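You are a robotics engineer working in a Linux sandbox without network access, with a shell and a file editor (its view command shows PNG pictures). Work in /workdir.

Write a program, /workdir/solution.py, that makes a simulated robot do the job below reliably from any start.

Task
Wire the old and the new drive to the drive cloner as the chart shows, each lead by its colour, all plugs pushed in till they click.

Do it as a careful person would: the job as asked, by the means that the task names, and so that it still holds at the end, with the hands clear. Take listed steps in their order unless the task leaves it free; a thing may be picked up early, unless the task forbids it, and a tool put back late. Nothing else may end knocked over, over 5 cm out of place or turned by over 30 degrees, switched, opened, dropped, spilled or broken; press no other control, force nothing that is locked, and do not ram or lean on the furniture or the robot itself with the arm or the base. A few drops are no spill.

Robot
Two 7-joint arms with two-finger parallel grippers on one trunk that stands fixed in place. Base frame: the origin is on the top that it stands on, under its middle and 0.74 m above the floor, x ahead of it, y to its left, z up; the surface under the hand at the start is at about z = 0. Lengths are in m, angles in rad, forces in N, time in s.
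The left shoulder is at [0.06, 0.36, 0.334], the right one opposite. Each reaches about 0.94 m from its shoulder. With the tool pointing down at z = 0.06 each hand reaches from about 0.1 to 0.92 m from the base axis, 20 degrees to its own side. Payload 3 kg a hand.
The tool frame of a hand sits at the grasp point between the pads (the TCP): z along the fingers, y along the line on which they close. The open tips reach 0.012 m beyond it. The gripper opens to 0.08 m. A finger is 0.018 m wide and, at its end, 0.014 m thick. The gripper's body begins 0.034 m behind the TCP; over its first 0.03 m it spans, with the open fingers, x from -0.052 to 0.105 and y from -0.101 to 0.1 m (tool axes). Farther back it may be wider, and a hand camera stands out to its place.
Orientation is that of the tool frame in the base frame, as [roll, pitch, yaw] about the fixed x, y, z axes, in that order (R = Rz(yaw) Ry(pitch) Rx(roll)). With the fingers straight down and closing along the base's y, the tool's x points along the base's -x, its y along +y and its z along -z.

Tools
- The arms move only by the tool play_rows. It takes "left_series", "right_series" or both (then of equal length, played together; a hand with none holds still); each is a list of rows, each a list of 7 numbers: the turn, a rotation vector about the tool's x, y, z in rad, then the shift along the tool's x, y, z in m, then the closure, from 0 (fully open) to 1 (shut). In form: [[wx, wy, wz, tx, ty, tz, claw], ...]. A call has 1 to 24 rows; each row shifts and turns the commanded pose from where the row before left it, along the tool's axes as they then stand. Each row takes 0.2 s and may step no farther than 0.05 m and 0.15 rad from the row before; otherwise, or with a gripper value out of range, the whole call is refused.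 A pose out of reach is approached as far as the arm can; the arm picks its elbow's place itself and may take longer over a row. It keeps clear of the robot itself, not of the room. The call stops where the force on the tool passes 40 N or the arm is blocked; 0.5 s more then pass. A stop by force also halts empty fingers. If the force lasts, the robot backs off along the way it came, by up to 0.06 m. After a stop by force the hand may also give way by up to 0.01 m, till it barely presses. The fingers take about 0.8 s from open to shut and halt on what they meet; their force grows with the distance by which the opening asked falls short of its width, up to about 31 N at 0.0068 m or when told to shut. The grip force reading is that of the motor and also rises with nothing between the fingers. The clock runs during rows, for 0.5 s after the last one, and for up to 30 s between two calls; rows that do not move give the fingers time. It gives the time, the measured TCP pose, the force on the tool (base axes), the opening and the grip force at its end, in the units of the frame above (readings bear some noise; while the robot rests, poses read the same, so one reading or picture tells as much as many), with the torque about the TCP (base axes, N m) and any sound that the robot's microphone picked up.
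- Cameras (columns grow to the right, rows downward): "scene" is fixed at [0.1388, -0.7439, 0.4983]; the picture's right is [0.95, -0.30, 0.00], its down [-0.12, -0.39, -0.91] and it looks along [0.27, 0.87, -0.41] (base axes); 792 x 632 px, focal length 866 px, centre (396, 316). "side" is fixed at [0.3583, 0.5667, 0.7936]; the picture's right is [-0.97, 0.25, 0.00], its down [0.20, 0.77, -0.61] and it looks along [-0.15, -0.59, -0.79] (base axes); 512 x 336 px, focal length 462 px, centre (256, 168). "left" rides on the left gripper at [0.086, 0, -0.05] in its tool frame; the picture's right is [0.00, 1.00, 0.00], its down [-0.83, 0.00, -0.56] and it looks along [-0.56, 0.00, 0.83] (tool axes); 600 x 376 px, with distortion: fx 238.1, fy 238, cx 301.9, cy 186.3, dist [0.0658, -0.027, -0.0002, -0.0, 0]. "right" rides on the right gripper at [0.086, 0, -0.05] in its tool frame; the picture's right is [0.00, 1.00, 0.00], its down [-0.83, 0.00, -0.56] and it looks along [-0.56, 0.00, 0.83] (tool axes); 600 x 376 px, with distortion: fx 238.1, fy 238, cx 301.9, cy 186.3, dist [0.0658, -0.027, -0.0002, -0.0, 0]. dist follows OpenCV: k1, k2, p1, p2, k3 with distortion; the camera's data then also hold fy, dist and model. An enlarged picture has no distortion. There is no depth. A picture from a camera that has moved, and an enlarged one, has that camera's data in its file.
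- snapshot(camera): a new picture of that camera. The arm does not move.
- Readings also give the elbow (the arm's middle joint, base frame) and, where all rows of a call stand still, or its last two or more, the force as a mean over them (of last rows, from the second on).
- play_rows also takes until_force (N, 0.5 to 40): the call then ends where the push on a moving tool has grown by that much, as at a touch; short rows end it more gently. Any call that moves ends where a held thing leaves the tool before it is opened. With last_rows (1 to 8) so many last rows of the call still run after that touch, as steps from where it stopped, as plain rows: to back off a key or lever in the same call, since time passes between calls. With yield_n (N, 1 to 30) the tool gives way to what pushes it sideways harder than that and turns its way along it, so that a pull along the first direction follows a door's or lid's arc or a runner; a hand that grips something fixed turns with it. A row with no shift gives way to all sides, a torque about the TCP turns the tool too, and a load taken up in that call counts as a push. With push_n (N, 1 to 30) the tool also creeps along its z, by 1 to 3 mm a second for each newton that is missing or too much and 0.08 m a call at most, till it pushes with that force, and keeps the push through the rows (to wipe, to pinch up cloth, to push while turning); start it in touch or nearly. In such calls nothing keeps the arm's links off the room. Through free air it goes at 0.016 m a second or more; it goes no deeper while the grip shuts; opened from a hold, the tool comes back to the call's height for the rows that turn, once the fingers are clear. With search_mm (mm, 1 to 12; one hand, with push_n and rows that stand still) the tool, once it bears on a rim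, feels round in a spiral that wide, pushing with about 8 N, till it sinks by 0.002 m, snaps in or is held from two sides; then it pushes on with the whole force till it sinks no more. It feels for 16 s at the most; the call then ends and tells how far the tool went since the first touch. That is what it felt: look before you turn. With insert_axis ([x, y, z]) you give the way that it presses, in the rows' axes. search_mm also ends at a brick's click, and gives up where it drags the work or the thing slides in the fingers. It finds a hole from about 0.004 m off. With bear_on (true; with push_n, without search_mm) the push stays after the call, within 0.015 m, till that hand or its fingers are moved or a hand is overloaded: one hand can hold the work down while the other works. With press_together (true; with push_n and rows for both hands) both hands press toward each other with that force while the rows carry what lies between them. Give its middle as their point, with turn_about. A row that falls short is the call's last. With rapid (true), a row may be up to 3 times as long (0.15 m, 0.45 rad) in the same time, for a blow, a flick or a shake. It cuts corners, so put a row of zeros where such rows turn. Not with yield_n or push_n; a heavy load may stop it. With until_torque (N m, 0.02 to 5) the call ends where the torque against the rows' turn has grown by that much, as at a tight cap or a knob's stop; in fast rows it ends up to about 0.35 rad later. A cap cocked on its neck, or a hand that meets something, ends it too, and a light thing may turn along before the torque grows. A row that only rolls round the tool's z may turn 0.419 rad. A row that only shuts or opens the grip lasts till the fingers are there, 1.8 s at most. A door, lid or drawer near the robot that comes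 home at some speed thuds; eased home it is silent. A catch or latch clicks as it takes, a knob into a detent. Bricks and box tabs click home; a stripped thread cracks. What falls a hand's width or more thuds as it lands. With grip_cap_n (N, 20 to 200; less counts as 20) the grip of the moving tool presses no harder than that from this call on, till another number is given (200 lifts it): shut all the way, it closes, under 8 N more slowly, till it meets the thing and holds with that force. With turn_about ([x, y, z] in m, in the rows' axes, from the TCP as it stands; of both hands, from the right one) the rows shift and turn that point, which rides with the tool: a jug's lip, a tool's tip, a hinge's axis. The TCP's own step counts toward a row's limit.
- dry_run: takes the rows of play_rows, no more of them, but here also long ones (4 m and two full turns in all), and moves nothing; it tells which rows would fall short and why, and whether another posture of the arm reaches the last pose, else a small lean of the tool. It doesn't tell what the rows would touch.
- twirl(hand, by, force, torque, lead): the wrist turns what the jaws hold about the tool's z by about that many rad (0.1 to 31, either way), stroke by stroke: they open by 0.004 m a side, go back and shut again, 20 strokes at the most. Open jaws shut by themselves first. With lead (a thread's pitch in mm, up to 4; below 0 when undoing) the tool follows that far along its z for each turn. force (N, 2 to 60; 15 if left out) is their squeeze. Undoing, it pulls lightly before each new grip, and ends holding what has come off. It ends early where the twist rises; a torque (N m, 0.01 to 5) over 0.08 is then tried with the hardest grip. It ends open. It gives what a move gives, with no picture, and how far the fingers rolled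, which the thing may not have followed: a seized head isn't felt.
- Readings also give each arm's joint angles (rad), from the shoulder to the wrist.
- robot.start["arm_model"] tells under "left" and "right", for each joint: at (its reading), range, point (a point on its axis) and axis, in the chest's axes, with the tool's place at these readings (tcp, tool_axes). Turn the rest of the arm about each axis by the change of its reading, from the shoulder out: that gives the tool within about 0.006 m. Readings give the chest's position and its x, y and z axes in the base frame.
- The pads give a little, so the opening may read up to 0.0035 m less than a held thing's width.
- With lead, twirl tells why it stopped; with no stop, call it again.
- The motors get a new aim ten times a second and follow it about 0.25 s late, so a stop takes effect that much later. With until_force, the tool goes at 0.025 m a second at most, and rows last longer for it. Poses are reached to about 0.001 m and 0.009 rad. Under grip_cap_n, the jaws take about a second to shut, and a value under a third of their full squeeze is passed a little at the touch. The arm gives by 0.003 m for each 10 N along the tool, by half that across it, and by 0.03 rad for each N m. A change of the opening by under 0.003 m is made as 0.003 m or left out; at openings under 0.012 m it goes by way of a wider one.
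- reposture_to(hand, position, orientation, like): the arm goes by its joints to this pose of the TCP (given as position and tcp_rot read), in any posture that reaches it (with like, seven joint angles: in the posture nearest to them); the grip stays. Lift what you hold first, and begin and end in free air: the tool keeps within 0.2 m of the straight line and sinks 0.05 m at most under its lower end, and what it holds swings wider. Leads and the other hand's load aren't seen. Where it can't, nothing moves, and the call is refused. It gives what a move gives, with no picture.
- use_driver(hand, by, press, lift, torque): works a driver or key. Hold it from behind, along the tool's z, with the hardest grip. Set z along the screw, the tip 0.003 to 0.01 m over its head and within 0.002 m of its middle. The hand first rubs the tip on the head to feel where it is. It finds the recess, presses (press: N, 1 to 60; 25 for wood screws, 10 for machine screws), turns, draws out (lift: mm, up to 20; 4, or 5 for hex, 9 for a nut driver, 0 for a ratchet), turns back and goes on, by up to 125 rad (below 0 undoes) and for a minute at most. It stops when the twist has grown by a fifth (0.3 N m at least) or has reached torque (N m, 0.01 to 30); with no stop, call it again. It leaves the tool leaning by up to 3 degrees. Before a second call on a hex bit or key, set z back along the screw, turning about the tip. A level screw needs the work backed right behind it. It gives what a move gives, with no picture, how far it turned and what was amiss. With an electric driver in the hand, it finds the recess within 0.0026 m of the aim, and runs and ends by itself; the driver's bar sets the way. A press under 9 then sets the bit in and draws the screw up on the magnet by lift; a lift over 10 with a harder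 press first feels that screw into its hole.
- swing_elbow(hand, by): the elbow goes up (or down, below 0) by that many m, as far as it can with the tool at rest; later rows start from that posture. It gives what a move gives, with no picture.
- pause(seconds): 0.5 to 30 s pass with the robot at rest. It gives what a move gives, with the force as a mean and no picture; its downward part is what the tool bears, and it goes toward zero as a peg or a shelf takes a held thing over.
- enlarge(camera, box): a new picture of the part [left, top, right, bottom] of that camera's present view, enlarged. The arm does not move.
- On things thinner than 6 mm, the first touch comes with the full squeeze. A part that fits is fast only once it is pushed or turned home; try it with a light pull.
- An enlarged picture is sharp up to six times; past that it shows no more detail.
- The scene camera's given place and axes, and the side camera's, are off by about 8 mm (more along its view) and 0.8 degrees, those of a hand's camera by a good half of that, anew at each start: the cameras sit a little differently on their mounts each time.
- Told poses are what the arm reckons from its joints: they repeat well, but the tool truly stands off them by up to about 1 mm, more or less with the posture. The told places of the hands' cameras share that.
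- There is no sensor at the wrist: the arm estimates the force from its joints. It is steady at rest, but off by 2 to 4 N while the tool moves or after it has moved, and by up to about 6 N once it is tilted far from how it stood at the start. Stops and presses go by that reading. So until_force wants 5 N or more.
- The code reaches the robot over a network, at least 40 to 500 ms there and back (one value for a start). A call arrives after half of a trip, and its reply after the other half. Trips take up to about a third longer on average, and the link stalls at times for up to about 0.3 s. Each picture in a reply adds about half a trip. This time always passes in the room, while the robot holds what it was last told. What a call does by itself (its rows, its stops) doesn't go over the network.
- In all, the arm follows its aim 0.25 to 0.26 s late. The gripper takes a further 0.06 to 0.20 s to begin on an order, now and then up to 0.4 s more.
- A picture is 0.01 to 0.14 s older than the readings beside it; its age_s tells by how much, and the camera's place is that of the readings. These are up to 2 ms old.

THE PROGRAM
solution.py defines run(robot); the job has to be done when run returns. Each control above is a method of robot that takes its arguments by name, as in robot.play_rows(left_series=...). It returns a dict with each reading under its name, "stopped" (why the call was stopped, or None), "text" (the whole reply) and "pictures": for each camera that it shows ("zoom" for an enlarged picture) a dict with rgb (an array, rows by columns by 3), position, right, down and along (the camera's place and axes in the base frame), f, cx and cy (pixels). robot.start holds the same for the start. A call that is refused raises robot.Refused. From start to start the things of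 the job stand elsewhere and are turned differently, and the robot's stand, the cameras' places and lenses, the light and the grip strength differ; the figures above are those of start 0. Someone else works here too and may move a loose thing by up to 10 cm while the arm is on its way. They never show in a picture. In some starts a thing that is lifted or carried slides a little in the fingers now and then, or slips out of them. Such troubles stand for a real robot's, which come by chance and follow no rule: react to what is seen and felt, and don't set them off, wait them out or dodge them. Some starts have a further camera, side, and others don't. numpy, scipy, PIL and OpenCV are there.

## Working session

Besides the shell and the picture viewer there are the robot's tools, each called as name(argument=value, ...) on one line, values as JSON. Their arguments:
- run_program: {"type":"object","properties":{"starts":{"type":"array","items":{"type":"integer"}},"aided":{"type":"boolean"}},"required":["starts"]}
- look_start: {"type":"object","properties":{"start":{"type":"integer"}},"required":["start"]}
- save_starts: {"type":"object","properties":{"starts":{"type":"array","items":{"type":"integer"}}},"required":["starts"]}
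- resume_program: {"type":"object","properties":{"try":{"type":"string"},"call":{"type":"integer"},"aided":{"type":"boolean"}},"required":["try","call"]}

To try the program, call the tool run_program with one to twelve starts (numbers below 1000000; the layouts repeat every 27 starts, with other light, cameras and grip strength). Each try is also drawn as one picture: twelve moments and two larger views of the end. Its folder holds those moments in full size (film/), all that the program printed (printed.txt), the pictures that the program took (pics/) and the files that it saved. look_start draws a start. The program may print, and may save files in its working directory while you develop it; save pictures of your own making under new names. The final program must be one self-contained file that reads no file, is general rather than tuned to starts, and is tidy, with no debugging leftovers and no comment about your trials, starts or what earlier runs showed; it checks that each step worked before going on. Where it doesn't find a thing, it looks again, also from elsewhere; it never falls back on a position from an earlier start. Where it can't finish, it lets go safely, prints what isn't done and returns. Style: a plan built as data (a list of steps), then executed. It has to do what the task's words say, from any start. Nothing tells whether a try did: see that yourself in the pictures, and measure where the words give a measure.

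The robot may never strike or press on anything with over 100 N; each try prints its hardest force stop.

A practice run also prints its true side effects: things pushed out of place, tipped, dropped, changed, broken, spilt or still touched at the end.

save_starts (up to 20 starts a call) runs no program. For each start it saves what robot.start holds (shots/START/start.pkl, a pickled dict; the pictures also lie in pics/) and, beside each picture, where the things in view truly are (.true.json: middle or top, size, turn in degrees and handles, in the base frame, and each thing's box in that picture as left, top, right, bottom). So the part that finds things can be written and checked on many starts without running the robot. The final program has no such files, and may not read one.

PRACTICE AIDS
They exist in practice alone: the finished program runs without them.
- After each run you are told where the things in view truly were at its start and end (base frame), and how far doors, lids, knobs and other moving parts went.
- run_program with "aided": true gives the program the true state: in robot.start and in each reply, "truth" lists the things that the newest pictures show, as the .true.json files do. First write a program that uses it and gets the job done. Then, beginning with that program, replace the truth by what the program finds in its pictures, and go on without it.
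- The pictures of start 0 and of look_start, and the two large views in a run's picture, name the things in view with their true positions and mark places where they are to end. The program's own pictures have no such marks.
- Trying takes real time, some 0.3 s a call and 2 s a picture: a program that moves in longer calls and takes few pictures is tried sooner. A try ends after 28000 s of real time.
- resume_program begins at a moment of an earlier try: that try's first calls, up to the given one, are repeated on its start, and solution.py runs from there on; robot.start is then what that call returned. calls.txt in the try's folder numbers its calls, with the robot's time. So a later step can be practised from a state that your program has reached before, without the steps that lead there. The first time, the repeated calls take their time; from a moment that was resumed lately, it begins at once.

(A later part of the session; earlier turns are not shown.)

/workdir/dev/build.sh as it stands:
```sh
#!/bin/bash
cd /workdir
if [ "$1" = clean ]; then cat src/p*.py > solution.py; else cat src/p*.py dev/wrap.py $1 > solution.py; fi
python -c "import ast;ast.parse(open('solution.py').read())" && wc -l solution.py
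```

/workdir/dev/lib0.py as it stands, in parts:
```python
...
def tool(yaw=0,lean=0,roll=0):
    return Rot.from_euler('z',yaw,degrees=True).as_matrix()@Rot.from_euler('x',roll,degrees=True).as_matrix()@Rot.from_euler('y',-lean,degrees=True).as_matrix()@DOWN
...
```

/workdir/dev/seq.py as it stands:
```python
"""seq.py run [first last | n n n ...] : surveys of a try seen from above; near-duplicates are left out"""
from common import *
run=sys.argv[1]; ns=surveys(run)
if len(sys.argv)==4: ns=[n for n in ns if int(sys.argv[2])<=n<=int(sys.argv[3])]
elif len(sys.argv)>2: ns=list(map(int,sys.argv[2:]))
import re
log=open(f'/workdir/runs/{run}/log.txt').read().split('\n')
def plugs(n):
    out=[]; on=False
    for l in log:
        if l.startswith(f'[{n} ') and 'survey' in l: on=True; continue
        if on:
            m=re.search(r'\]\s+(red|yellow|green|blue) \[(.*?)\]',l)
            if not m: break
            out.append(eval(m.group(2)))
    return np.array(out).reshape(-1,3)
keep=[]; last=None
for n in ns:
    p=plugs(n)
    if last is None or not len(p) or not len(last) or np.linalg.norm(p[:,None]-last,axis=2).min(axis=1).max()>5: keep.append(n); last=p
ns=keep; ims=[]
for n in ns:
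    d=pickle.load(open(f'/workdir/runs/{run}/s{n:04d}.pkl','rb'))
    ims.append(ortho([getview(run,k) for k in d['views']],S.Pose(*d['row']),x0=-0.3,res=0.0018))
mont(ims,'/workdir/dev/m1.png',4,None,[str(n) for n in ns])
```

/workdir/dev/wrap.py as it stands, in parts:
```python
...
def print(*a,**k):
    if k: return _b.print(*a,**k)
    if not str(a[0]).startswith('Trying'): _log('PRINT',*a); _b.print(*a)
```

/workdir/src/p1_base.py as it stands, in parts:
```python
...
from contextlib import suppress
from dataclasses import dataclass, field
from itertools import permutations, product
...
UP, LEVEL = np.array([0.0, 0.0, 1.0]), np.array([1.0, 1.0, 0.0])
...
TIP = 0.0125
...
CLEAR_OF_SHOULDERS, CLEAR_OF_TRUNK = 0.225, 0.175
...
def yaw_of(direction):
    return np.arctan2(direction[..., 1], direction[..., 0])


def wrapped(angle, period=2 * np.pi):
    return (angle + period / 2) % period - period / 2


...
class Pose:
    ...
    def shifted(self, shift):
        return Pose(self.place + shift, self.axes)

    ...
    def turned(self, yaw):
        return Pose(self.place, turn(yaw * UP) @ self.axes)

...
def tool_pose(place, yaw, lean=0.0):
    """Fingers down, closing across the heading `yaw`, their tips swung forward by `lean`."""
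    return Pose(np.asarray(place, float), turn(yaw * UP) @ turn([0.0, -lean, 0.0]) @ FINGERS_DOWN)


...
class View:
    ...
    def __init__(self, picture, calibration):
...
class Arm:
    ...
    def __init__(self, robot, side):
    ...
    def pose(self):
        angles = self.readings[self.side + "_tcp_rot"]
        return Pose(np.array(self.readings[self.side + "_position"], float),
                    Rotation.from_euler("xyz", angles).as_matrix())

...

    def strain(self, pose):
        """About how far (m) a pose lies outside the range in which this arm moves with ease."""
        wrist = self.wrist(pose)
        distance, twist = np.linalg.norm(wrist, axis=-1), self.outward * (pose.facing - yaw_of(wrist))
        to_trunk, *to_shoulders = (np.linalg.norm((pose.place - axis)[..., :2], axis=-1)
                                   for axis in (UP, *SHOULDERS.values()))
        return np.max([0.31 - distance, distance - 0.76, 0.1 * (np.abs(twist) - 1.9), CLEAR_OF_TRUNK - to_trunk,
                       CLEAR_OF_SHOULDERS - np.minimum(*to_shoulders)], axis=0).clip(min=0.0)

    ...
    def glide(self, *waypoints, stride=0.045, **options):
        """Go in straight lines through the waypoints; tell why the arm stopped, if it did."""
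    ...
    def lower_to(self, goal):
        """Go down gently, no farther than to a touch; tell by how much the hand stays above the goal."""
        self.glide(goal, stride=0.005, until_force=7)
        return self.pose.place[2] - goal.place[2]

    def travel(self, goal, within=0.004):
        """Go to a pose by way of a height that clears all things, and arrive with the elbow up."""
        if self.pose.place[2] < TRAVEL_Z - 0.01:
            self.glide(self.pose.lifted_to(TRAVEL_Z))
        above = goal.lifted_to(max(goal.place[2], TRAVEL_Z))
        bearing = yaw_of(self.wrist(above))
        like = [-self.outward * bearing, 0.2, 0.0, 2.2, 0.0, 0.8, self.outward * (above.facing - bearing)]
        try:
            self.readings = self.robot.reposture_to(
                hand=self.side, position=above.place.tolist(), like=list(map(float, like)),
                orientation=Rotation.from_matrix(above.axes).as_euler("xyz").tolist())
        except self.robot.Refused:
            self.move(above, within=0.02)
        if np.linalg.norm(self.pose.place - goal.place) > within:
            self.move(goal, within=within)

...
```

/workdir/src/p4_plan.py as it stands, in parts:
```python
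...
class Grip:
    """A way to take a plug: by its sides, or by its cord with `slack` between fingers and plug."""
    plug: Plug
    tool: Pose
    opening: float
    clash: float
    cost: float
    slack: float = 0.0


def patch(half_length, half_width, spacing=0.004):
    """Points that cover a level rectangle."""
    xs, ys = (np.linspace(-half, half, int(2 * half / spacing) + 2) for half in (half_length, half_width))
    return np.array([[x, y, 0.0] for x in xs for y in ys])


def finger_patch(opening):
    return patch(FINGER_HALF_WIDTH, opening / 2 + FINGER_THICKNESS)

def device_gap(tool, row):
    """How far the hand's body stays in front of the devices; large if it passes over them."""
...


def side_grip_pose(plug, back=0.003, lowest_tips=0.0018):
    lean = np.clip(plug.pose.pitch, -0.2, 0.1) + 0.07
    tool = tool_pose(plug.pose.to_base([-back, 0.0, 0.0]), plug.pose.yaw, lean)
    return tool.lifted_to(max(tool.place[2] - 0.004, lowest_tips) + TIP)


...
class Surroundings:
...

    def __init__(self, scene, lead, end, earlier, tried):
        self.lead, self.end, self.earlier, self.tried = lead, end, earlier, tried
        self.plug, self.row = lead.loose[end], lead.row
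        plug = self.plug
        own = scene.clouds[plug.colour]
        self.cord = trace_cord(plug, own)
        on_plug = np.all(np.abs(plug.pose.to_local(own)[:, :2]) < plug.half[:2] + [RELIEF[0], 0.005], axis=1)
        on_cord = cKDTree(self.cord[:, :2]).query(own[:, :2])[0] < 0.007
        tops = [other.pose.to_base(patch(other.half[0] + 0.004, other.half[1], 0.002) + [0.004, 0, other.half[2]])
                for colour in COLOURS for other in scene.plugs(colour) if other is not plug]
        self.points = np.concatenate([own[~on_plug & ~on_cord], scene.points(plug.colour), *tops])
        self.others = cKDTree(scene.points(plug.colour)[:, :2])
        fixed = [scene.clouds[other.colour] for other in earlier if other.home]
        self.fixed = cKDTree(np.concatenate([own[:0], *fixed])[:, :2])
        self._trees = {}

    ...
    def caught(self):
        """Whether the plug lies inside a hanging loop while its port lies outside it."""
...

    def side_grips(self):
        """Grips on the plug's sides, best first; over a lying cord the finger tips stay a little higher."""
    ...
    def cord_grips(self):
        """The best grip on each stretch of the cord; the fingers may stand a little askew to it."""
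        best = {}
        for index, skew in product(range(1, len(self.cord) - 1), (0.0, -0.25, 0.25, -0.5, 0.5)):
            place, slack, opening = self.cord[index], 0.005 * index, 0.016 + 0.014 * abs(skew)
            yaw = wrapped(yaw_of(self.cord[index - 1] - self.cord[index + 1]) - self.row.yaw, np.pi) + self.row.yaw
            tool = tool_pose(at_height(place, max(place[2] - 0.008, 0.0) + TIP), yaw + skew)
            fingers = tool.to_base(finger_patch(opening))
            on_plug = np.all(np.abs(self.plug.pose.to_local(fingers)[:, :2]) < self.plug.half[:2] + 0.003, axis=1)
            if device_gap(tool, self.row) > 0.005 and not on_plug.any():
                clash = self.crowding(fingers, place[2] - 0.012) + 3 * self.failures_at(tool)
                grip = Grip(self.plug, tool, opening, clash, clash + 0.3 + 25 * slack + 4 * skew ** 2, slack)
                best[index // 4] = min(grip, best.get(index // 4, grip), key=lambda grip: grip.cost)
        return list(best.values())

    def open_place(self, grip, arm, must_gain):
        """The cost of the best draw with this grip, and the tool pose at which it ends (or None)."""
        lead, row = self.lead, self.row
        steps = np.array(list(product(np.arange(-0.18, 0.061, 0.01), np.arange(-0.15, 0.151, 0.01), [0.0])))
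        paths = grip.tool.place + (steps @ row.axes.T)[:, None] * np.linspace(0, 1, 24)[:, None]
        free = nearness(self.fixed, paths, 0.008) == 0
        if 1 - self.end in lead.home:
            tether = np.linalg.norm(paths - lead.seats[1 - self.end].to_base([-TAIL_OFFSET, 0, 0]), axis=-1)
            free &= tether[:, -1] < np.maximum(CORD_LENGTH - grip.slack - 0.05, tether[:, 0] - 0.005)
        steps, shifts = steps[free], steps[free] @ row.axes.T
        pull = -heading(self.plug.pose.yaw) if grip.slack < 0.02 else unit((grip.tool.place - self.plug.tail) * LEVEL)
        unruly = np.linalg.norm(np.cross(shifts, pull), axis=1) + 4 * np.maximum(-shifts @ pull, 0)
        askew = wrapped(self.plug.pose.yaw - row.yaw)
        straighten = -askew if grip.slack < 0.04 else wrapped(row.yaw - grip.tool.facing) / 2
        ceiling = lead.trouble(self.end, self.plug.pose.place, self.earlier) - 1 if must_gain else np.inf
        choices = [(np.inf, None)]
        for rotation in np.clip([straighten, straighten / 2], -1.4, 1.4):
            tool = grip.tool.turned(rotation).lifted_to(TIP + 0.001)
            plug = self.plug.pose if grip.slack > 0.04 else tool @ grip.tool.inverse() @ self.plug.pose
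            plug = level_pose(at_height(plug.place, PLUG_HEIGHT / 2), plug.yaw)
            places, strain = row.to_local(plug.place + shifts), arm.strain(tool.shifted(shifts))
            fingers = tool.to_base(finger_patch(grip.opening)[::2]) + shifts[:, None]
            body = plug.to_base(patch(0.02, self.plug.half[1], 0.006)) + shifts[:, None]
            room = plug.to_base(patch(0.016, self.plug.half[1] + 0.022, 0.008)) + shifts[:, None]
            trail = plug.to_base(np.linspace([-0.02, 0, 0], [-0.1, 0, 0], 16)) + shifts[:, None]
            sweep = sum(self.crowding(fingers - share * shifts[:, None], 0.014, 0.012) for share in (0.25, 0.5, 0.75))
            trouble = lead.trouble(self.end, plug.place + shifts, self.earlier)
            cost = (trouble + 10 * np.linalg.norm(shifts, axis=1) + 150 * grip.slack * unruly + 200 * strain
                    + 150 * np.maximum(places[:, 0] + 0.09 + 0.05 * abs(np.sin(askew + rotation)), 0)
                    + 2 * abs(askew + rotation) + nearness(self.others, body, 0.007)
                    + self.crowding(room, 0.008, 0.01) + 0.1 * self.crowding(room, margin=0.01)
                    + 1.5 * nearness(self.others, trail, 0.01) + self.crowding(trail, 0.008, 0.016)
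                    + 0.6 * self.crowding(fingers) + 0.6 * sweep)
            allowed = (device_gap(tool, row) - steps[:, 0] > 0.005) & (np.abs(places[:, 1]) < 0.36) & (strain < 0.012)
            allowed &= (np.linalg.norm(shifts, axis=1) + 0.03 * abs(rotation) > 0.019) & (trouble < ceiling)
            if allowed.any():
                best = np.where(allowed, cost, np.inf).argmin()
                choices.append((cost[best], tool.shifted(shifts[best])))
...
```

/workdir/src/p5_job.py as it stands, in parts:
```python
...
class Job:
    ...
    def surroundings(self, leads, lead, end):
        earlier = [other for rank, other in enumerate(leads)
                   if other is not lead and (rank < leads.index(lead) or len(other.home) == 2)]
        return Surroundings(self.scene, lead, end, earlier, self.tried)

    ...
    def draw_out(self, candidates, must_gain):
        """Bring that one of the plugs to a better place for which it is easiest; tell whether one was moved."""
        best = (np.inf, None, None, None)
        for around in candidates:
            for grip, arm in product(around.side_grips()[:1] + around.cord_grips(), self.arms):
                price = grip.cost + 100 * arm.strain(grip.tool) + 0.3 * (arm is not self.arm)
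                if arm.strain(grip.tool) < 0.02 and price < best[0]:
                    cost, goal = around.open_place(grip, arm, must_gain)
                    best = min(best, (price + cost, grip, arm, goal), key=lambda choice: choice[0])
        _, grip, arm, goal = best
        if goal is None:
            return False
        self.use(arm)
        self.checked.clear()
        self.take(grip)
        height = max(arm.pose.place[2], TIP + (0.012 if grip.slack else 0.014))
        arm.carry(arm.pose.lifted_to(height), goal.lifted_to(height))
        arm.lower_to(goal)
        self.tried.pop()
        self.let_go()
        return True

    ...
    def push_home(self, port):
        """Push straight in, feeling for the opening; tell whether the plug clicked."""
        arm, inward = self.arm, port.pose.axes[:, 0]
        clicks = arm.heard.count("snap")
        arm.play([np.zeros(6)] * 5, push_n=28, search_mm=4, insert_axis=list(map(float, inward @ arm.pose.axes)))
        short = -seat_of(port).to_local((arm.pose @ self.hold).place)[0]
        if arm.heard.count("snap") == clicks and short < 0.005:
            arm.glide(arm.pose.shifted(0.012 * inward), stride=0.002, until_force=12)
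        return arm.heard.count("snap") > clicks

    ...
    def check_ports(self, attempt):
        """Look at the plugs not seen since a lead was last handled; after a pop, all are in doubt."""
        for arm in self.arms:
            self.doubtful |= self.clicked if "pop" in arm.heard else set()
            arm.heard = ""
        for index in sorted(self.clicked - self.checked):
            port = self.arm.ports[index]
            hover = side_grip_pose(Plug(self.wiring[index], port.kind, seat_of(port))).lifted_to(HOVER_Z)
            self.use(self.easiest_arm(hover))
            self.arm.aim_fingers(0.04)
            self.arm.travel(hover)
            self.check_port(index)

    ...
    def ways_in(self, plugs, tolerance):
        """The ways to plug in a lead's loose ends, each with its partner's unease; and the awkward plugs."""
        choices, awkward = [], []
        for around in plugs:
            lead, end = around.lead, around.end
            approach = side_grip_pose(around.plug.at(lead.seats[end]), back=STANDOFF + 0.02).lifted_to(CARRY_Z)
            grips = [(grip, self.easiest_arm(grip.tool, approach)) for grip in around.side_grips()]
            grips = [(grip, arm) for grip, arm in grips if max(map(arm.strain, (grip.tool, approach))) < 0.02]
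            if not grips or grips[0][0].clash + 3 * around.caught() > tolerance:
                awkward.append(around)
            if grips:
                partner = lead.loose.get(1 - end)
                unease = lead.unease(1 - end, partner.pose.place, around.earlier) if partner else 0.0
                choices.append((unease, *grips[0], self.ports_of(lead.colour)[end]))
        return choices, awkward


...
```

View /workdir/dev/m1.png

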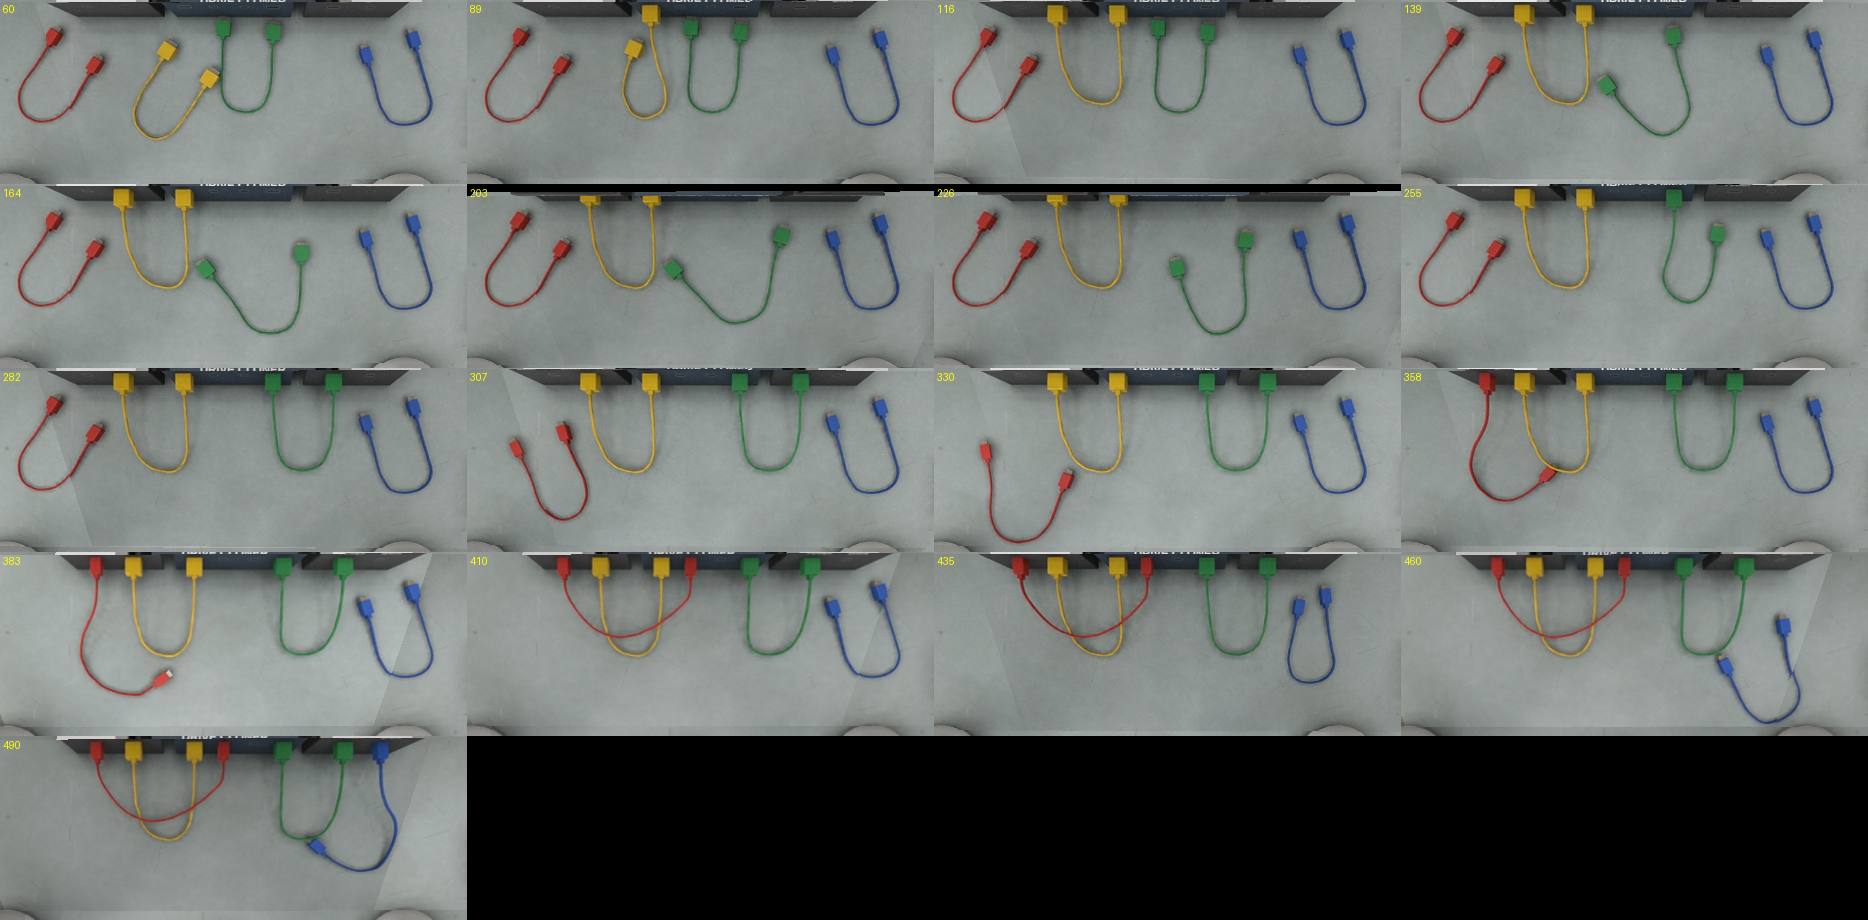

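```bash
cd /workdir && cp -r src old/src_v3 && python - <<'E'
import re
def sub(path,a,b,n=1):
    s=open(path).read(); assert s.count(a)>=1,(path,a); open(path,'w').write(s.replace(a,b) if n==0 else s.replace(a,b,n))
p1,p4,p5='src/p1_base.py','src/p4_plan.py','src/p5_job.py'
sub(p1,'''    def strain(self, pose):
        """About how far (m) a pose lies outside the range in which this arm moves with ease."""
        wrist = self.wrist(pose)
        distance, twist = np.linalg.norm(wrist, axis=-1), self.outward * (pose.facing - yaw_of(wrist))
''','''    def twist(self, pose):
        """About the angle of the last joint, with the tool at a pose."""
        return wrapped(self.outward * (pose.facing - yaw_of(self.wrist(pose))) + 0.6) - 0.6

    def strain(self, pose):
        """About how far (m) a pose lies outside the range in which this arm moves with ease."""
        distance, twist = np.linalg.norm(self.wrist(pose), axis=-1), self.twist(pose)
''')
sub(p1,'''0.1 * (np.abs(twist) - 1.9), CLEAR_OF_TRUNK - to_trunk,
                       CLEAR_OF_SHOULDERS - np.minimum(*to_shoulders)], axis=0).clip(min=0.0)''','''0.1 * (np.abs(twist + 0.5) - 2.4),
                       CLEAR_OF_TRUNK - to_trunk, CLEAR_OF_SHOULDERS - np.minimum(*to_shoulders)], axis=0).clip(min=0)''')
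sub(p1,'''        bearing = yaw_of(self.wrist(above))
        like = [-self.outward * bearing, 0.2, 0.0, 2.2, 0.0, 0.8, self.outward * (above.facing - bearing)]
''','''        like = [-self.outward * yaw_of(self.wrist(above)), 0.2, 0.0, 2.2, 0.0, 0.8, self.twist(above)]
''')
sub(p1,'''        self.glide(goal, stride=0.005, until_force=7)
        return''','''        for above, stride in ((0.003, 0.005), (0.0, 0.001), (0.0, 0.001)):
            stage = goal.shifted(above * UP)
            if self.pose.place[2] > stage.place[2] + 0.0004 and self.glide(stage, stride=stride, until_force=7):
                break
        return''')
sub(p4,'''def side_grip_pose(plug, back=0.003, lowest_tips=0.0018):''','''def side_grip_pose(plug, back=0.003, lowest_tips=0.0008):''')
sub(p4,'max(tool.place[2] - 0.004, lowest_tips)','max(tool.place[2] - 0.006, lowest_tips)')
sub(p4,'''    slack: float = 0.0

''','''    slack: float = 0.0

    @property
    def shallow(self):
        """Whether the fingers cover so little of the plug that it would tip under a push."""
        return self.tool.place[2] - TIP > self.plug.pose.place[2] - 0.003

    def reversed(self):
        return replace(self, tool=self.tool.turned(np.pi), cost=self.cost + 1.5)

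''')
sub(p1,'import dataclass, field','import dataclass, field, replace')
sub(p4,'''            if device_gap(tool, self.row) > 0.005 and not on_plug.any():
''','''            if device_gap(tool, self.row) > 0.005 and not on_plug.any():
''')
sub(p4,'''    def open_place(self, grip, arm, must_gain):''','''    def drawing_grips(self):
        """Grips that are good for moving the plug, with the hand either way round."""
        grips = self.side_grips()[:1] + self.cord_grips()
        return grips + [grip for grip in map(Grip.reversed, grips) if device_gap(grip.tool, self.row) > 0.005]

    def reach(self, places):
        """The least strain with which an arm takes the plug from these places, however far its cord swings it."""
        swings = self.row.yaw + (1 - 2 * self.end) * np.array([0.0, 0.5, 1.0])
        return np.mean([np.min([arm.strain(tool_pose(places + 0.01 * UP, yaw)) for arm in self.arms], axis=0)
                        for yaw in swings], axis=0)

    def open_place(self, grip, arm, must_gain):''')
sub(p4,'''    def __init__(self, scene, lead, end, earlier, tried):
        self.lead, self.end, self.earlier, self.tried = lead, end, earlier, tried''','''    def __init__(self, scene, lead, end, earlier, tried, arms):
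        self.lead, self.end, self.earlier, self.tried, self.arms = lead, end, earlier, tried, arms''')
sub(p4,'wrapped(row.yaw - grip.tool.facing) / 2','wrapped(row.yaw - grip.tool.facing, np.pi) / 2')
sub(p4,'''            cost = (trouble + 10 * np.linalg.norm(shifts, axis=1) + 150 * grip.slack * unruly + 200 * strain
''','''            cost = (trouble + 10 * np.linalg.norm(shifts, axis=1) + 150 * grip.slack * unruly
                    + 200 * strain + 300 * self.reach(plug.place + shifts)
''')
sub(p5,'earlier, self.tried)','earlier, self.tried, self.arms)')
sub(p5,'around.side_grips()[:1] + around.cord_grips()','around.drawing_grips()')
sub(p5,'push_n=28','push_n=30')
sub(p5,'arm.pose.shifted(0.012 * inward), stride=0.002, until_force=12)','arm.pose.shifted(0.012 * inward), stride=0.001, until_force=24)')
sub(p5,'''            if not grips or grips[0][0].clash + 3 * around.caught() > tolerance:''','''            if not grips or grips[0][0].clash + 1.5 * grips[0][0].shallow + 3 * around.caught() > tolerance:''')
sub(p5,'''            self.doubtful |= self.clicked if "pop" in arm.heard else set()
            arm.heard = ""
''','''            if "pop" in arm.heard:
                self.doubtful, self.checked = set(self.clicked), set()
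            arm.heard = ""
''')
E
cd dev && python t10.py 015_start8 215 red | tail -12; cd .. && dev/build.sh
```

```text
yellow [352.0, 72.0, 36.0] 0 0.96
yellow [352.0, 170.0, 37.0] 1 0.90
green [293.0, -10.0, 6.0] 5 0.99
green [299.0, -100.0, 6.0] 4 0.99
blue [212.0, -149.0, 6.0] 27 0.99
blue [176.0, -70.0, 6.0] 25 0.96
['yellow', 'red', 'green', 'blue'] red
room ok
   opt red [151.0, 122.0, 6.0] left slack 0.000 grip 1.5 place 0.4 ([20.0, -40.0, 0.0], 65)
   opt red [151.0, 122.0, 6.0] right slack 0.000 grip 1.5 place 0.4 ([20.0, -40.0, 0.0], 65)
TAKE right red [151.0, 122.0, 6.0] slack 0.0 clash 0.0 cost 1.5 [150.0, 125.0, 13.0] 115
0.2s
1487 solution.py
```

run_program(starts=[8,1,2,3,9,11,14,17])

```text
start 8: the program ran to its end; ended at 690 s after 501 calls; force stops 1, the hardest at 40 N; side effects: none; picture: runs/016_start8/film.png
truly, at the start (base frame, m): yellow power lead middle [0.219, 0.102, 0.003]; yellow plug middle [0.319, 0.126, 0.005], turned -102.0 degrees; yellow plug middle [0.3, 0.038, 0.005], turned -102.0 degrees; red data lead middle [0.134, 0.164, 0.003]; red plug middle [0.233, 0.193, 0.005], turned -100.0 degrees; red plug middle [0.218, 0.104, 0.006], turned -99.0 degrees; blue data lead middle [0.111, -0.149, 0.003]; blue plug middle [0.177, -0.069, 0.005], turned -65.0 degrees; blue plug middle [0.212, -0.148, 0.005], turned -63.0 degrees; green power lead middle [0.204, -0.061, 0.003]; green plug middle [0.293, -0.01, 0.005], turned -85.0 degrees; green plug middle [0.299, -0.1, 0.005], turned -86.0 degrees; wiring chart middle [0.594, -0.014, 0.133], turned -89.0 degrees
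truly, at the end (base frame, m): yellow power lead middle [0.262, 0.121, 0.019]; yellow plug middle [0.352, 0.17, 0.036], turned -90.0 degrees; yellow plug middle [0.352, 0.072, 0.036], turned -90.0 degrees; red data lead middle [0.275, 0.125, 0.027]; red plug middle [0.352, 0.23, 0.036], turned -90.0 degrees; red plug middle [0.352, 0.025, 0.036], turned -90.0 degrees; blue data lead middle [0.274, -0.127, 0.023]; blue plug middle [0.352, -0.025, 0.036], turned -90.0 degrees; blue plug middle [0.352, -0.229, 0.036], turned -92.0 degrees; green power lead middle [0.262, -0.118, 0.022]; green plug middle [0.352, -0.072, 0.036], turned -90.0 degrees; green plug middle [0.353, -0.17, 0.036], turned -90.0 degrees; thumb nut middle [0.185, -0.696, 0.102], turned -90.0 degrees; thumb nut middle [0.145, -0.656, 0.102], turned -90.0 degrees; fan guard middle [0.165, -0.676, 0.091], turned -90.0 degrees; new filter middle [0.165, -0.676, 0.083], turned -90.0 degrees
All plugs are in.

start 1: the program ran to its end; ended at 584 s after 422 calls; force stops 0; side effects: none; picture: runs/016_start1/film.png
truly, at the start (base frame, m): yellow power lead middle [0.234, -0.017, 0.003]; yellow plug middle [0.301, 0.062, 0.005], turned -65.0 degrees; yellow plug middle [0.337, -0.02, 0.005], turned -68.0 degrees; red data lead middle [0.276, 0.12, 0.003]; red plug middle [0.353, 0.188, 0.005], turned -75.0 degrees; red plug middle [0.377, 0.101, 0.005], turned -75.0 degrees; blue data lead middle [0.247, -0.352, 0.003]; blue plug middle [0.297, -0.262, 0.005], turned -56.0 degrees; blue plug middle [0.348, -0.337, 0.005], turned -56.0 degrees; green power lead middle [0.244, -0.123, 0.003]; green plug middle [0.334, -0.082, 0.005], turned -92.0 degrees; green plug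 middle [0.338, -0.168, 0.005], turned -93.0 degrees; wiring chart middle [0.641, -0.028, 0.133], turned -88.0 degrees
truly, at the end (base frame, m): yellow power lead middle [0.312, 0.071, 0.02]; yellow plug middle [0.402, 0.12, 0.036], turned -89.0 degrees; yellow plug middle [0.402, 0.022, 0.036], turned -90.0 degrees; red data lead middle [0.324, 0.076, 0.026]; red plug middle [0.402, 0.18, 0.036], turned -89.0 degrees; red plug middle [0.402, -0.025, 0.036], turned -90.0 degrees; blue data lead middle [0.323, -0.177, 0.027]; blue plug middle [0.402, -0.075, 0.036], turned -89.0 degrees; blue plug middle [0.402, -0.28, 0.037], turned -91.0 degrees; green power lead middle [0.312, -0.169, 0.02]; green plug middle [0.402, -0.122, 0.036], turned -90.0 degrees; green plug middle [0.402, -0.22, 0.036], turned -91.0 degrees; thumb nut middle [0.235, -0.746, 0.102], turned -90.0 degrees; thumb nut middle [0.195, -0.706, 0.102], turned -90.0 degrees; fan guard middle [0.215, -0.726, 0.091], turned -90.0 degrees; new filter middle [0.215, -0.726, 0.083], turned -90.0 degrees
All plugs are in.

start 2: the program ran to its end; ended at 594 s after 419 calls; force stops 0; side effects: none; picture: runs/016_start2/film.png
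truly, at the start (base frame, m): yellow power lead middle [0.223, 0.093, 0.003]; yellow plug middle [0.321, 0.128, 0.005], turned -96.0 degrees; yellow plug middle [0.311, 0.038, 0.005], turned -96.0 degrees; red data lead middle [0.2, 0.194, 0.003]; red plug middle [0.254, 0.281, 0.005], turned -58.0 degrees; red plug middle [0.302, 0.205, 0.005], turned -58.0 degrees; blue data lead middle [0.233, -0.255, 0.003]; blue plug middle [0.325, -0.209, 0.005], turned -89.0 degrees; blue plug middle [0.326, -0.299, 0.005], turned -89.0 degrees; green power lead middle [0.19, -0.126, 0.003]; green plug middle [0.259, -0.051, 0.005], turned -68.0 degrees; green plug middle [0.292, -0.135, 0.005], turned -68.0 degrees; wiring chart middle [0.589, 0.011, 0.133], turned -89.0 degrees
truly, at the end (base frame, m): yellow power lead middle [0.262, 0.121, 0.019]; yellow plug middle [0.352, 0.17, 0.035], turned -90.0 degrees; yellow plug middle [0.352, 0.072, 0.036], turned -90.0 degrees; red data lead middle [0.274, 0.127, 0.027]; red plug middle [0.352, 0.23, 0.037], turned -90.0 degrees; red plug middle [0.352, 0.025, 0.036], turned -91.0 degrees; blue data lead middle [0.274, -0.127, 0.026]; blue plug middle [0.352, -0.025, 0.036], turned -90.0 degrees; blue plug middle [0.352, -0.23, 0.036], turned -91.0 degrees; green power lead middle [0.262, -0.12, 0.019]; green plug middle [0.352, -0.072, 0.036], turned -90.0 degrees; green plug middle [0.353, -0.17, 0.036], turned -90.0 degrees; thumb nut middle [0.185, -0.696, 0.102], turned -90.0 degrees; fan guard middle [0.165, -0.676, 0.091], turned -90.0 degrees; new filter middle [0.165, -0.676, 0.083], turned -90.0 degrees; leaflet middle [0.444, -0.7, 0.133], turned -90.0 degrees
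All plugs are in.

start 3: the program ran to its end; ended at 906 s after 586 calls; force stops 0; side effects: none; picture: runs/016_start3/film.png
truly, at the start (base frame, m): yellow power lead middle [0.228, 0.036, 0.003]; yellow plug middle [0.306, 0.104, 0.005], turned -75.0 degrees; yellow plug middle [0.329, 0.018, 0.005], turned -75.0 degrees; red data lead middle [0.233, 0.269, 0.003]; red plug middle [0.33, 0.303, 0.005], turned -96.0 degrees; red plug middle [0.32, 0.214, 0.005], turned -96.0 degrees; blue data lead middle [0.228, -0.245, 0.003]; blue plug middle [0.312, -0.185, 0.005], turned -80.0 degrees; blue plug middle [0.327, -0.273, 0.005], turned -80.0 degrees; green power lead middle [0.223, -0.095, 0.003]; green plug middle [0.306, -0.035, 0.005], turned -80.0 degrees; green plug middle [0.322, -0.123, 0.005], turned -80.0 degrees; wiring chart middle [0.644, 0.0, 0.133], turned -90.0 degrees
truly, at the end (base frame, m): yellow power lead middle [0.312, 0.121, 0.019]; yellow plug middle [0.402, 0.17, 0.036], turned -90.0 degrees; yellow plug middle [0.402, 0.072, 0.036], turned -90.0 degrees; red data lead middle [0.325, 0.13, 0.026]; red plug middle [0.402, 0.23, 0.036], turned -89.0 degrees; red plug middle [0.402, 0.025, 0.036], turned -90.0 degrees; blue data lead middle [0.325, -0.127, 0.027]; blue plug middle [0.402, -0.025, 0.037], turned -90.0 degrees; blue plug middle [0.402, -0.23, 0.036], turned -91.0 degrees; green power lead middle [0.312, -0.12, 0.02]; green plug middle [0.402, -0.072, 0.036], turned -90.0 degrees; green plug middle [0.402, -0.17, 0.036], turned -90.0 degrees; thumb nut middle [0.235, -0.696, 0.102], turned -90.0 degrees; thumb nut middle [0.195, -0.656, 0.102], turned -90.0 degrees; fan guard middle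 [0.215, -0.676, 0.091], turned -90.0 degrees; new filter middle [0.215, -0.676, 0.083], turned -90.0 degrees
All plugs are in.

start 9: the program ran to its end; ended at 758 s after 528 calls; force stops 0; side effects: none; picture: runs/016_start9/film.png
truly, at the start (base frame, m): yellow power lead middle [0.197, 0.03, 0.003]; yellow plug middle [0.3, 0.032, 0.005], turned -114.0 degrees; yellow plug middle [0.263, -0.05, 0.005], turned -114.0 degrees; red data lead middle [0.29, 0.095, 0.003]; red plug middle [0.386, 0.109, 0.005], turned -101.0 degrees; red plug middle [0.369, 0.021, 0.005], turned -101.0 degrees; blue data lead middle [0.318, -0.397, 0.003]; blue plug middle [0.372, -0.31, 0.005], turned -58.0 degrees; blue plug middle [0.42, -0.386, 0.005], turned -58.0 degrees; green power lead middle [0.292, -0.112, 0.003]; green plug middle [0.371, -0.045, 0.005], turned -75.0 degrees; green plug middle [0.393, -0.132, 0.005], turned -75.0 degrees; wiring chart middle [0.64, -0.033, 0.133], turned -91.0 degrees
truly, at the end (base frame, m): yellow power lead middle [0.311, 0.071, 0.023]; yellow plug middle [0.402, 0.12, 0.036], turned -90.0 degrees; yellow plug middle [0.402, 0.022, 0.036], turned -90.0 degrees; red data lead middle [0.325, 0.083, 0.024]; red plug middle [0.402, 0.18, 0.036], turned -89.0 degrees; red plug middle [0.403, -0.025, 0.036], turned -90.0 degrees; blue data lead middle [0.324, -0.178, 0.028]; blue plug middle [0.402, -0.075, 0.037], turned -89.0 degrees; blue plug middle [0.402, -0.28, 0.037], turned -90.0 degrees; green power lead middle [0.312, -0.171, 0.02]; green plug middle [0.402, -0.122, 0.036], turned -90.0 degrees; green plug middle [0.402, -0.22, 0.036], turned -90.0 degrees; thumb nut middle [0.235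, -0.746, 0.102], turned -90.0 degrees; thumb nut middle [0.195, -0.706, 0.102], turned -90.0 degrees; fan guard middle [0.215, -0.726, 0.091], turned -90.0 degrees; new filter middle [0.215, -0.726, 0.083], turned -90.0 degrees
All plugs are in.

start 11: the program ran to its end; ended at 722 s after 470 calls; force stops 0; side effects: none; picture: runs/016_start11/film.png
truly, at the start (base frame, m): yellow power lead middle [0.208, -0.028, 0.003]; yellow plug middle [0.263, 0.059, 0.005], turned -58.0 degrees; yellow plug middle [0.31, -0.017, 0.005], turned -58.0 degrees; red data lead middle [0.308, 0.256, 0.003]; red plug middle [0.411, 0.253, 0.005], turned -117.0 degrees; red plug middle [0.37, 0.173, 0.005], turned -117.0 degrees; blue data lead middle [0.286, -0.176, 0.003]; blue plug middle [0.366, -0.11, 0.005], turned -76.0 degrees; blue plug middle [0.387, -0.198, 0.005], turned -76.0 degrees; green power lead middle [0.188, -0.097, 0.005]; green plug middle [0.289, -0.074, 0.005], turned -102.0 degrees; green plug middle [0.267, -0.16, 0.005], turned -100.0 degrees; wiring chart middle [0.644, -0.05, 0.133], turned -90.0 degrees
truly, at the end (base frame, m): yellow power lead middle [0.312, 0.071, 0.018]; yellow plug middle [0.402, 0.12, 0.036], turned -90.0 degrees; yellow plug middle [0.402, 0.022, 0.035], turned -90.0 degrees; red data lead middle [0.324, 0.077, 0.027]; red plug middle [0.402, 0.18, 0.036], turned -89.0 degrees; red plug middle [0.402, -0.025, 0.037], turned -90.0 degrees; blue data lead middle [0.325, -0.178, 0.022]; blue plug middle [0.402, -0.075, 0.036], turned -88.0 degrees; blue plug middle [0.403, -0.28, 0.036], turned -91.0 degrees; green power lead middle [0.312, -0.171, 0.02]; green plug middle [0.402,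 -0.122, 0.036], turned -90.0 degrees; green plug middle [0.403, -0.22, 0.036], turned -90.0 degrees; thumb nut middle [0.235, -0.746, 0.102], turned -90.0 degrees; thumb nut middle [0.195, -0.706, 0.102], turned -90.0 degrees; fan guard middle [0.215, -0.726, 0.091], turned -90.0 degrees; new filter middle [0.215, -0.726, 0.083], turned -90.0 degrees
All plugs are in.

start 14: the program ran to its end; ended at 882 s after 511 calls; force stops 0; side effects: none; picture: runs/016_start14/film.png
truly, at the start (base frame, m): yellow power lead middle [0.166, -0.014, 0.003]; yellow plug middle [0.244, 0.053, 0.005], turned -75.0 degrees; yellow plug middle [0.267, -0.034, 0.005], turned -75.0 degrees; red data lead middle [0.196, 0.163, 0.003]; red plug middle [0.262, 0.242, 0.005], turned -66.0 degrees; red plug middle [0.299, 0.16, 0.005], turned -66.0 degrees; blue data lead middle [0.191, -0.193, 0.003]; blue plug middle [0.278, -0.137, 0.005], turned -83.0 degrees; blue plug middle [0.288, -0.227, 0.005], turned -83.0 degrees; green power lead middle [0.246, -0.064, 0.004]; green plug middle [0.338, -0.022, 0.005], turned -91.0 degrees; green plug middle [0.336, -0.112, 0.005], turned -91.0 degrees; wiring chart middle [0.598, -0.038, 0.133], turned -90.0 degrees
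truly, at the end (base frame, m): yellow power lead middle [0.262, 0.072, 0.019]; yellow plug middle [0.352, 0.12, 0.036], turned -90.0 degrees; yellow plug middle [0.352, 0.022, 0.036], turned -91.0 degrees; red data lead middle [0.275, 0.08, 0.026]; red plug middle [0.352, 0.18, 0.036], turned -90.0 degrees; red plug middle [0.352, -0.025, 0.037], turned -91.0 degrees; blue data lead middle [0.274, -0.177, 0.024]; blue plug middle [0.352, -0.075, 0.036], turned -89.0 degrees; blue plug middle [0.352, -0.28, 0.036], turned -91.0 degrees; green power lead middle [0.262, -0.169, 0.024]; green plug middle [0.352, -0.122, 0.036], turned -90.0 degrees; green plug middle [0.352, -0.22, 0.036], turned -90.0 degrees; thumb nut middle [0.185, -0.746, 0.102], turned -90.0 degrees; thumb nut middle [0.145, -0.706, 0.102], turned -90.0 degrees; fan guard middle [0.165, -0.726, 0.091], turned -90.0 degrees; new filter middle [0.165, -0.726, 0.083], turned -90.0 degrees
All plugs are in.

start 17: the program ran to its end; ended at 894 s after 575 calls; force stops 0; side effects: none; picture: runs/016_start17/film.png
truly, at the start (base frame, m): yellow power lead middle [0.288, -0.083, 0.003]; yellow plug middle [0.379, -0.035, 0.005], turned -88.0 degrees; yellow plug middle [0.382, -0.125, 0.005], turned -88.0 degrees; red data lead middle [0.27, 0.06, 0.003]; red plug middle [0.323, 0.148, 0.005], turned -57.0 degrees; red plug middle [0.372, 0.072, 0.005], turned -57.0 degrees; blue data lead middle [0.281, -0.317, 0.003]; blue plug middle [0.37, -0.265, 0.005], turned -85.0 degrees; blue plug middle [0.378, -0.354, 0.005], turned -85.0 degrees; green power lead middle [0.205, -0.099, 0.004]; green plug middle [0.301, -0.061, 0.006], turned -94.0 degrees; green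 plug middle [0.294, -0.151, 0.005], turned -94.0 degrees; wiring chart middle [0.643, -0.058, 0.133], turned -89.0 degrees
truly, at the end (base frame, m): yellow power lead middle [0.315, 0.058, 0.02]; yellow plug middle [0.402, 0.12, 0.036], turned -90.0 degrees; yellow plug middle [0.402, 0.022, 0.037], turned -90.0 degrees; red data lead middle [0.325, 0.077, 0.021]; red plug middle [0.402, 0.18, 0.036], turned -90.0 degrees; red plug middle [0.402, -0.025, 0.036], turned -90.0 degrees; blue data lead middle [0.324, -0.178, 0.026]; blue plug middle [0.402, -0.075, 0.036], turned -88.0 degrees; blue plug middle [0.402, -0.28, 0.036], turned -90.0 degrees; green power lead middle [0.315, -0.159, 0.019]; green plug middle [0.402, -0.122, 0.036], turned -90.0 degrees; green plug middle [0.402, -0.219, 0.036], turned -91.0 degrees; thumb nut middle [0.235, -0.746, 0.102], turned -90.0 degrees; thumb nut middle [0.195, -0.706, 0.102], turned -90.0 degrees; fan guard middle [0.215, -0.726, 0.091], turned -90.0 degrees; new filter middle [0.215, -0.726, 0.083], turned -90.0 degrees
All plugs are in.
```

```bash
cd /workdir && cat > dev/sum.sh <<'E'
#!/bin/bash
# sum.sh NNN : noteworthy events of all starts of a run
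cd /workdir
for d in runs/$1_start*; do
  echo "== ${d##*/} draws $(grep -c 'drawn True' $d/log.txt) $(tail -1 $d/log.txt | cut -c1-80)"
  grep -E 'SETBACK|pushed False|limit at|pop|thud|TRAVEL STOP|\[12\] ->|blocked|left the' $d/log.txt | cut -c1-${2:-170}
done
E
chmod +x dev/sum.sh; dev/sum.sh 016; cp -r src old/src_v4; cat runs/016_start*/log.txt | grep ' hold ' | sed 's/.*hold \[//; s/\] pitch/,/; s/ rim.*//' | python -c "
import sys,numpy as np
a=np.array([[float(x) for x in l.split(',')] for l in sys.stdin]); print(len(a)); print(np.percentile(a,[0,5,50,95,100],axis=0).round(1))"
```

```text
== 016_start1 draws 4 [422 t=584] PRINT All plugs are in.
== 016_start11 draws 6 [470 t=722] PRINT All plugs are in.
== 016_start14 draws 7 [511 t=882] PRINT All plugs are in.
== 016_start17 draws 9 [575 t=894] PRINT All plugs are in.
[12 t=16] SETBACK in find_ports the finger pads are not made out
[21 t=24] SETBACK in find_ports the finger pads are not made out
[35 t=36] SETBACK in find_ports the finger pads are not made out
== 016_start2 draws 4 [419 t=594] PRINT All plugs are in.
== 016_start3 draws 7 [586 t=906] PRINT All plugs are in.
[275 t=400]   pushed False short [1.9, -0.4, -0.5]
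[281 t=417]   pushed False short [0.9, 0.3, -0.8]
[288 t=437]   pushed False short [1.5, -0.1, -0.8]
[289 t=438] SETBACK in plug_in the red plug does not click into port 4
[347 t=535] SETBACK in plug_in the red plug has slid too far between the fingers
== 016_start8 draws 7 [501 t=690] PRINT All plugs are in.
[292 t=396]   play right [] -> row 1 (right hand): the force on the tool passed its limit at 40 N (the readings are from after the stop) None [289.5, 131.8, 12.3] F [0.0,
== 016_start9 draws 8 [528 t=758] PRINT All plugs are in.
68
[[-11.   -0.7   7.4  -9.7]
 [ -5.4  -0.4   7.7  -8.6]
 [ -2.    0.1   8.4  -5.4]
 [ -0.9   0.4  13.   -1.3]
 [  2.    0.5  15.   -0.1]]
```

```bash
cd /workdir && grep -v '\]        ' runs/016_start3/log.txt | cut -c1-200 | awk -F'[[ ]' '($2>=250 && $2<=400)' | grep -v survey; echo; grep -v '\]        ' runs/016_start8/log.txt | cut -c1-220 | awk -F'[[ ]' '($2>=283 && $2<=296)'; cd dev; python seq.py 016_start3 200 460
```

```text
[262 t=360]   ways [(3, 'unease 0.000 clash 0.0', 'left')] awkward []
[262 t=360] PLUG into 3
[262 t=360] take left red [256.3, 86.6, 5.3] yaw -38 pitch 1 roll -5 m0.96 tool [252.4, 89.7, 17.0] yaw -38 lean 5 clash 0.0 cost 0.4 slack 0.000 strain 0.000
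[265 t=366]   fit 265 red [256.1, 86.7, 5.9] yaw -38 pitch 1 roll -4 m1.00 moved [-0.2, -0.1, 0.6]
[269 t=372]   took w 0.0158 [252.2, 89.7, 17.4] yaw -38 lean 4 [0.349, 0.382, 0.318, 2.702, -1.593, 0.117, 1.571]
[272 t=382]   fit 272 red [387.4, 24.1, 34.1] yaw -0 pitch 2 roll -0 m0.86 moved [3.9, 0.0, -2.5]
[272 t=382]   hold [-7.8, 0.0, 14.5] pitch -1.3 rim [0.0, 0.2, 0.2]
[274 t=398]   play left [30, 4] -> row 5 (left hand): SANK None [396.9, 23.7, 51.3] F [-0.2, -2.2, -0.9] w 0.0158 [[0.0047, -0.0006, 0.0003]]
[275 t=400]   play left [24] -> row 10 (left hand): TOUCH None [397.1, 23.8, 51.2] F [-0.6, -1.0, 0.2] w 0.0158 []
[275 t=400]   pushed False short [1.9, -0.4, -0.5]
[278 t=402]   fit 278 red [382.1, 24.5, 36.9] yaw 0 pitch 0 roll -0 m0.86 moved [-1.3, 0.1, -0.5]
[278 t=402]   hold [-6.5, 0.2, 15.0] pitch -1.3 rim [0.0, 0.2, -0.1]
[280 t=414]   play left [30, 4] -> row 5 (left hand): SANK None [397.4, 24.5, 51.1] F [1.1, -1.0, 0.3] w 0.0158 [[0.005, -0.0005, 0.0002]]
[281 t=417]   play left [24] -> row 10 (left hand): TOUCH None [397.5, 24.5, 51.1] F [1.9, -3.1, -1.9] w 0.0158 []
[281 t=417]   pushed False short [0.9, 0.3, -0.8]
[284 t=419]   fit 284 red [383.2, 23.9, 37.1] yaw -0 pitch 1 roll -1 m0.82 moved [0.2, 0.1, 0.1]
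[284 t=419]   hold [-6.7, 0.2, 14.9] pitch -0.7 rim [0.0, 0.3, 0.2]
[287 t=434]   play left [30, 4] -> row 5 (left hand): SANK None [398.1, 23.8, 51.4] F [-1.2, -3.0, 0.0] w 0.0158 [[0.005, -0.0005, 0.0002]]
[288 t=437]   play left [24] -> row 10 (left hand): TOUCH None [398.2, 23.9, 51.4] F [-1.1, -2.3, -0.4] w 0.0158 []
[288 t=437]   pushed False short [1.5, -0.1, -0.8]
[289 t=438] SETBACK in plug_in the red plug does not click into port 4
[292 t=449]   play left [7] -> row 3 (left hand): TOUCH None [250.9, 89.4, 18.0] F [0.7, -1.6, 1.8] w 0.0158 []
[294 t=452] == connect red 2 attempt 1
[307 t=466]   ways [(3, 'unease 0.000 clash 3.0', 'left')] awkward [1]
[307 t=466] DRAW [('red', 1)] False
[309 t=474] take right red [254.4, 87.6, 5.3] yaw -38 pitch 2 roll -3 m0.97 tool [230.8, 106.0, 12.5] yaw -39 lean -0 clash 0.0 cost 0.6 slack 0.010 strain 0.000
[312 t=479]   fit 312 red [253.6, 88.0, 5.6] yaw -38 pitch 0 roll -0 m1.00 moved [-0.8, -0.2, 0.4]
[318 t=488]   took w 0.0024 [228.9, 106.4, 12.3] yaw -39 lean -0 [1.319, 0.518, -0.073, 2.363, 0.131, 0.258, 1.805]
[323 t=496]   drawn True [190.4, 125.7, 95.6] yaw -1 lean 0
[336 t=509]   ways [(3, 'unease 0.000 clash 0.0', 'right')] awkward []
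[336 t=509] PLUG into 3
[336 t=509] take right red [212.3, 111.3, 5.1] yaw -45 pitch 4 roll 3 m0.97 tool [211.6, 112.0, 13.3] yaw -45 lean 8 clash 0.0 cost 0.1 slack 0.000 strain 0.020
[339 t=516]   fit 339 red [211.8, 111.8, 5.4] yaw -44 pitch 1 roll 2 m1.00 moved [-0.7, -0.0, 0.4]
[344 t=524]   took w 0.0161 [210.5, 112.4, 13.7] yaw -44 lean 8 [1.855, 0.602, -0.49, 2.306, 0.391, 0.403, 1.833]
[347 t=535]   fit 347 red [380.0, 25.1, 36.9] yaw 0 pitch -2 roll 0 m0.93 moved [-2.3, 0.2, 0.6]
[347 t=535]   hold [2.0, 0.2, 7.6] pitch -8.9 rim [-0.0, -0.0, -0.2]
[347 t=535] SETBACK in plug_in the red plug has slid too far between the fingers
[353 t=552] == connect red 2 attempt 2
[366 t=566]   ways [(3, 'unease 0.000 clash 3.0', 'right')] awkward []
[366 t=566] PLUG into 3
[366 t=566] take right red [211.7, 112.5, 5.4] yaw -45 pitch 5 roll -1 m0.99 tool [209.6, 114.6, 13.3] yaw -38 lean 9 clash 3.0 cost 3.2 slack 0.000 strain 0.010
[369 t=573]   fit 369 red [210.9, 112.6, 5.3] yaw -45 pitch 1 roll -1 m1.00 moved [-0.7, -0.5, -0.1]
[373 t=579]   took w 0.0161 [208.3, 114.5, 13.9] yaw -38 lean 9 [1.819, 0.588, -0.456, 2.311, 0.276, 0.382, 1.826]
[376 t=591]   fit 376 red [383.2, 25.3, 36.7] yaw -0 pitch -1 roll 0 m0.95 moved [-0.2, 0.2, -0.2]
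[376 t=591]   hold [-1.6, 0.2, 9.2] pitch -9.7 rim None
[378 t=596]   play right [30, 4] -> row 5 (right hand): SANK snap [398.6, 25.4, 45.2] F [0.5, 3.6, -2.0] w 0.0161 [[0.0063, 0.0003, 0.0004]]
[378 t=596]   pushed True short [-0.4, 0.4, -0.0]
[381 t=599]   fit 381 red [401.7, 25.4, 36.5] yaw -0 pitch -1 roll -1 m1.00 moved [-0.2, 0.3, 0.1]
[394 t=613] #### order ['yellow', 'red', 'green', 'blue'] green
[394 t=613] DRAW [('blue', 0)] True
[396 t=622] take left blue [312.5, -185.5, 5.1] yaw 9 pitch 0 roll 4 m0.90 tool [309.6, -186.0, 13.3] yaw 9 lean 4 clash 0.0 cost 0.0 slack 0.000 strain 0.000
[399 t=628]   fit 399 blue [311.8, -185.3, 5.3] yaw 10 pitch -0 roll 0 m1.00 moved [-0.7, 0.4, 0.2]

[284 t=383] survey right [275, 278, 281, 284]
[284 t=383] == connect yellow 1 attempt 0
[284 t=383]   ways [(2, 'unease 0.000 clash 0.0', 'right')] awkward [0]
[284 t=383] DRAW [('yellow', 0)] False
[284 t=383] take right yellow [319.3, 125.9, 5.5] yaw -12 pitch -1 roll -0 m0.96 tool [290.0, 132.2, 12.5] yaw -13 lean -0 clash 0.0 cost 0.6 slack 0.010 strain 0.000
[287 t=390]   fit 287 yellow [318.9, 125.7, 5.5] yaw -12 pitch 1 roll 0 m1.00 moved [-0.3, -0.2, 0.0]
[292 t=396]   play right [] -> row 1 (right hand): the force on the tool passed its limit at 40 N (the readings are from after the stop) None [289.5, 131.8, 12.3] F [0.0, 0.7, 0.5] w 0.0077 []
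[292 t=396]   took w 0.0077 [289.5, 131.8, 12.3] yaw -13 lean -0 [1.112, 0.59, 0.019, 2.197, -0.03, 0.356, 1.382]
```

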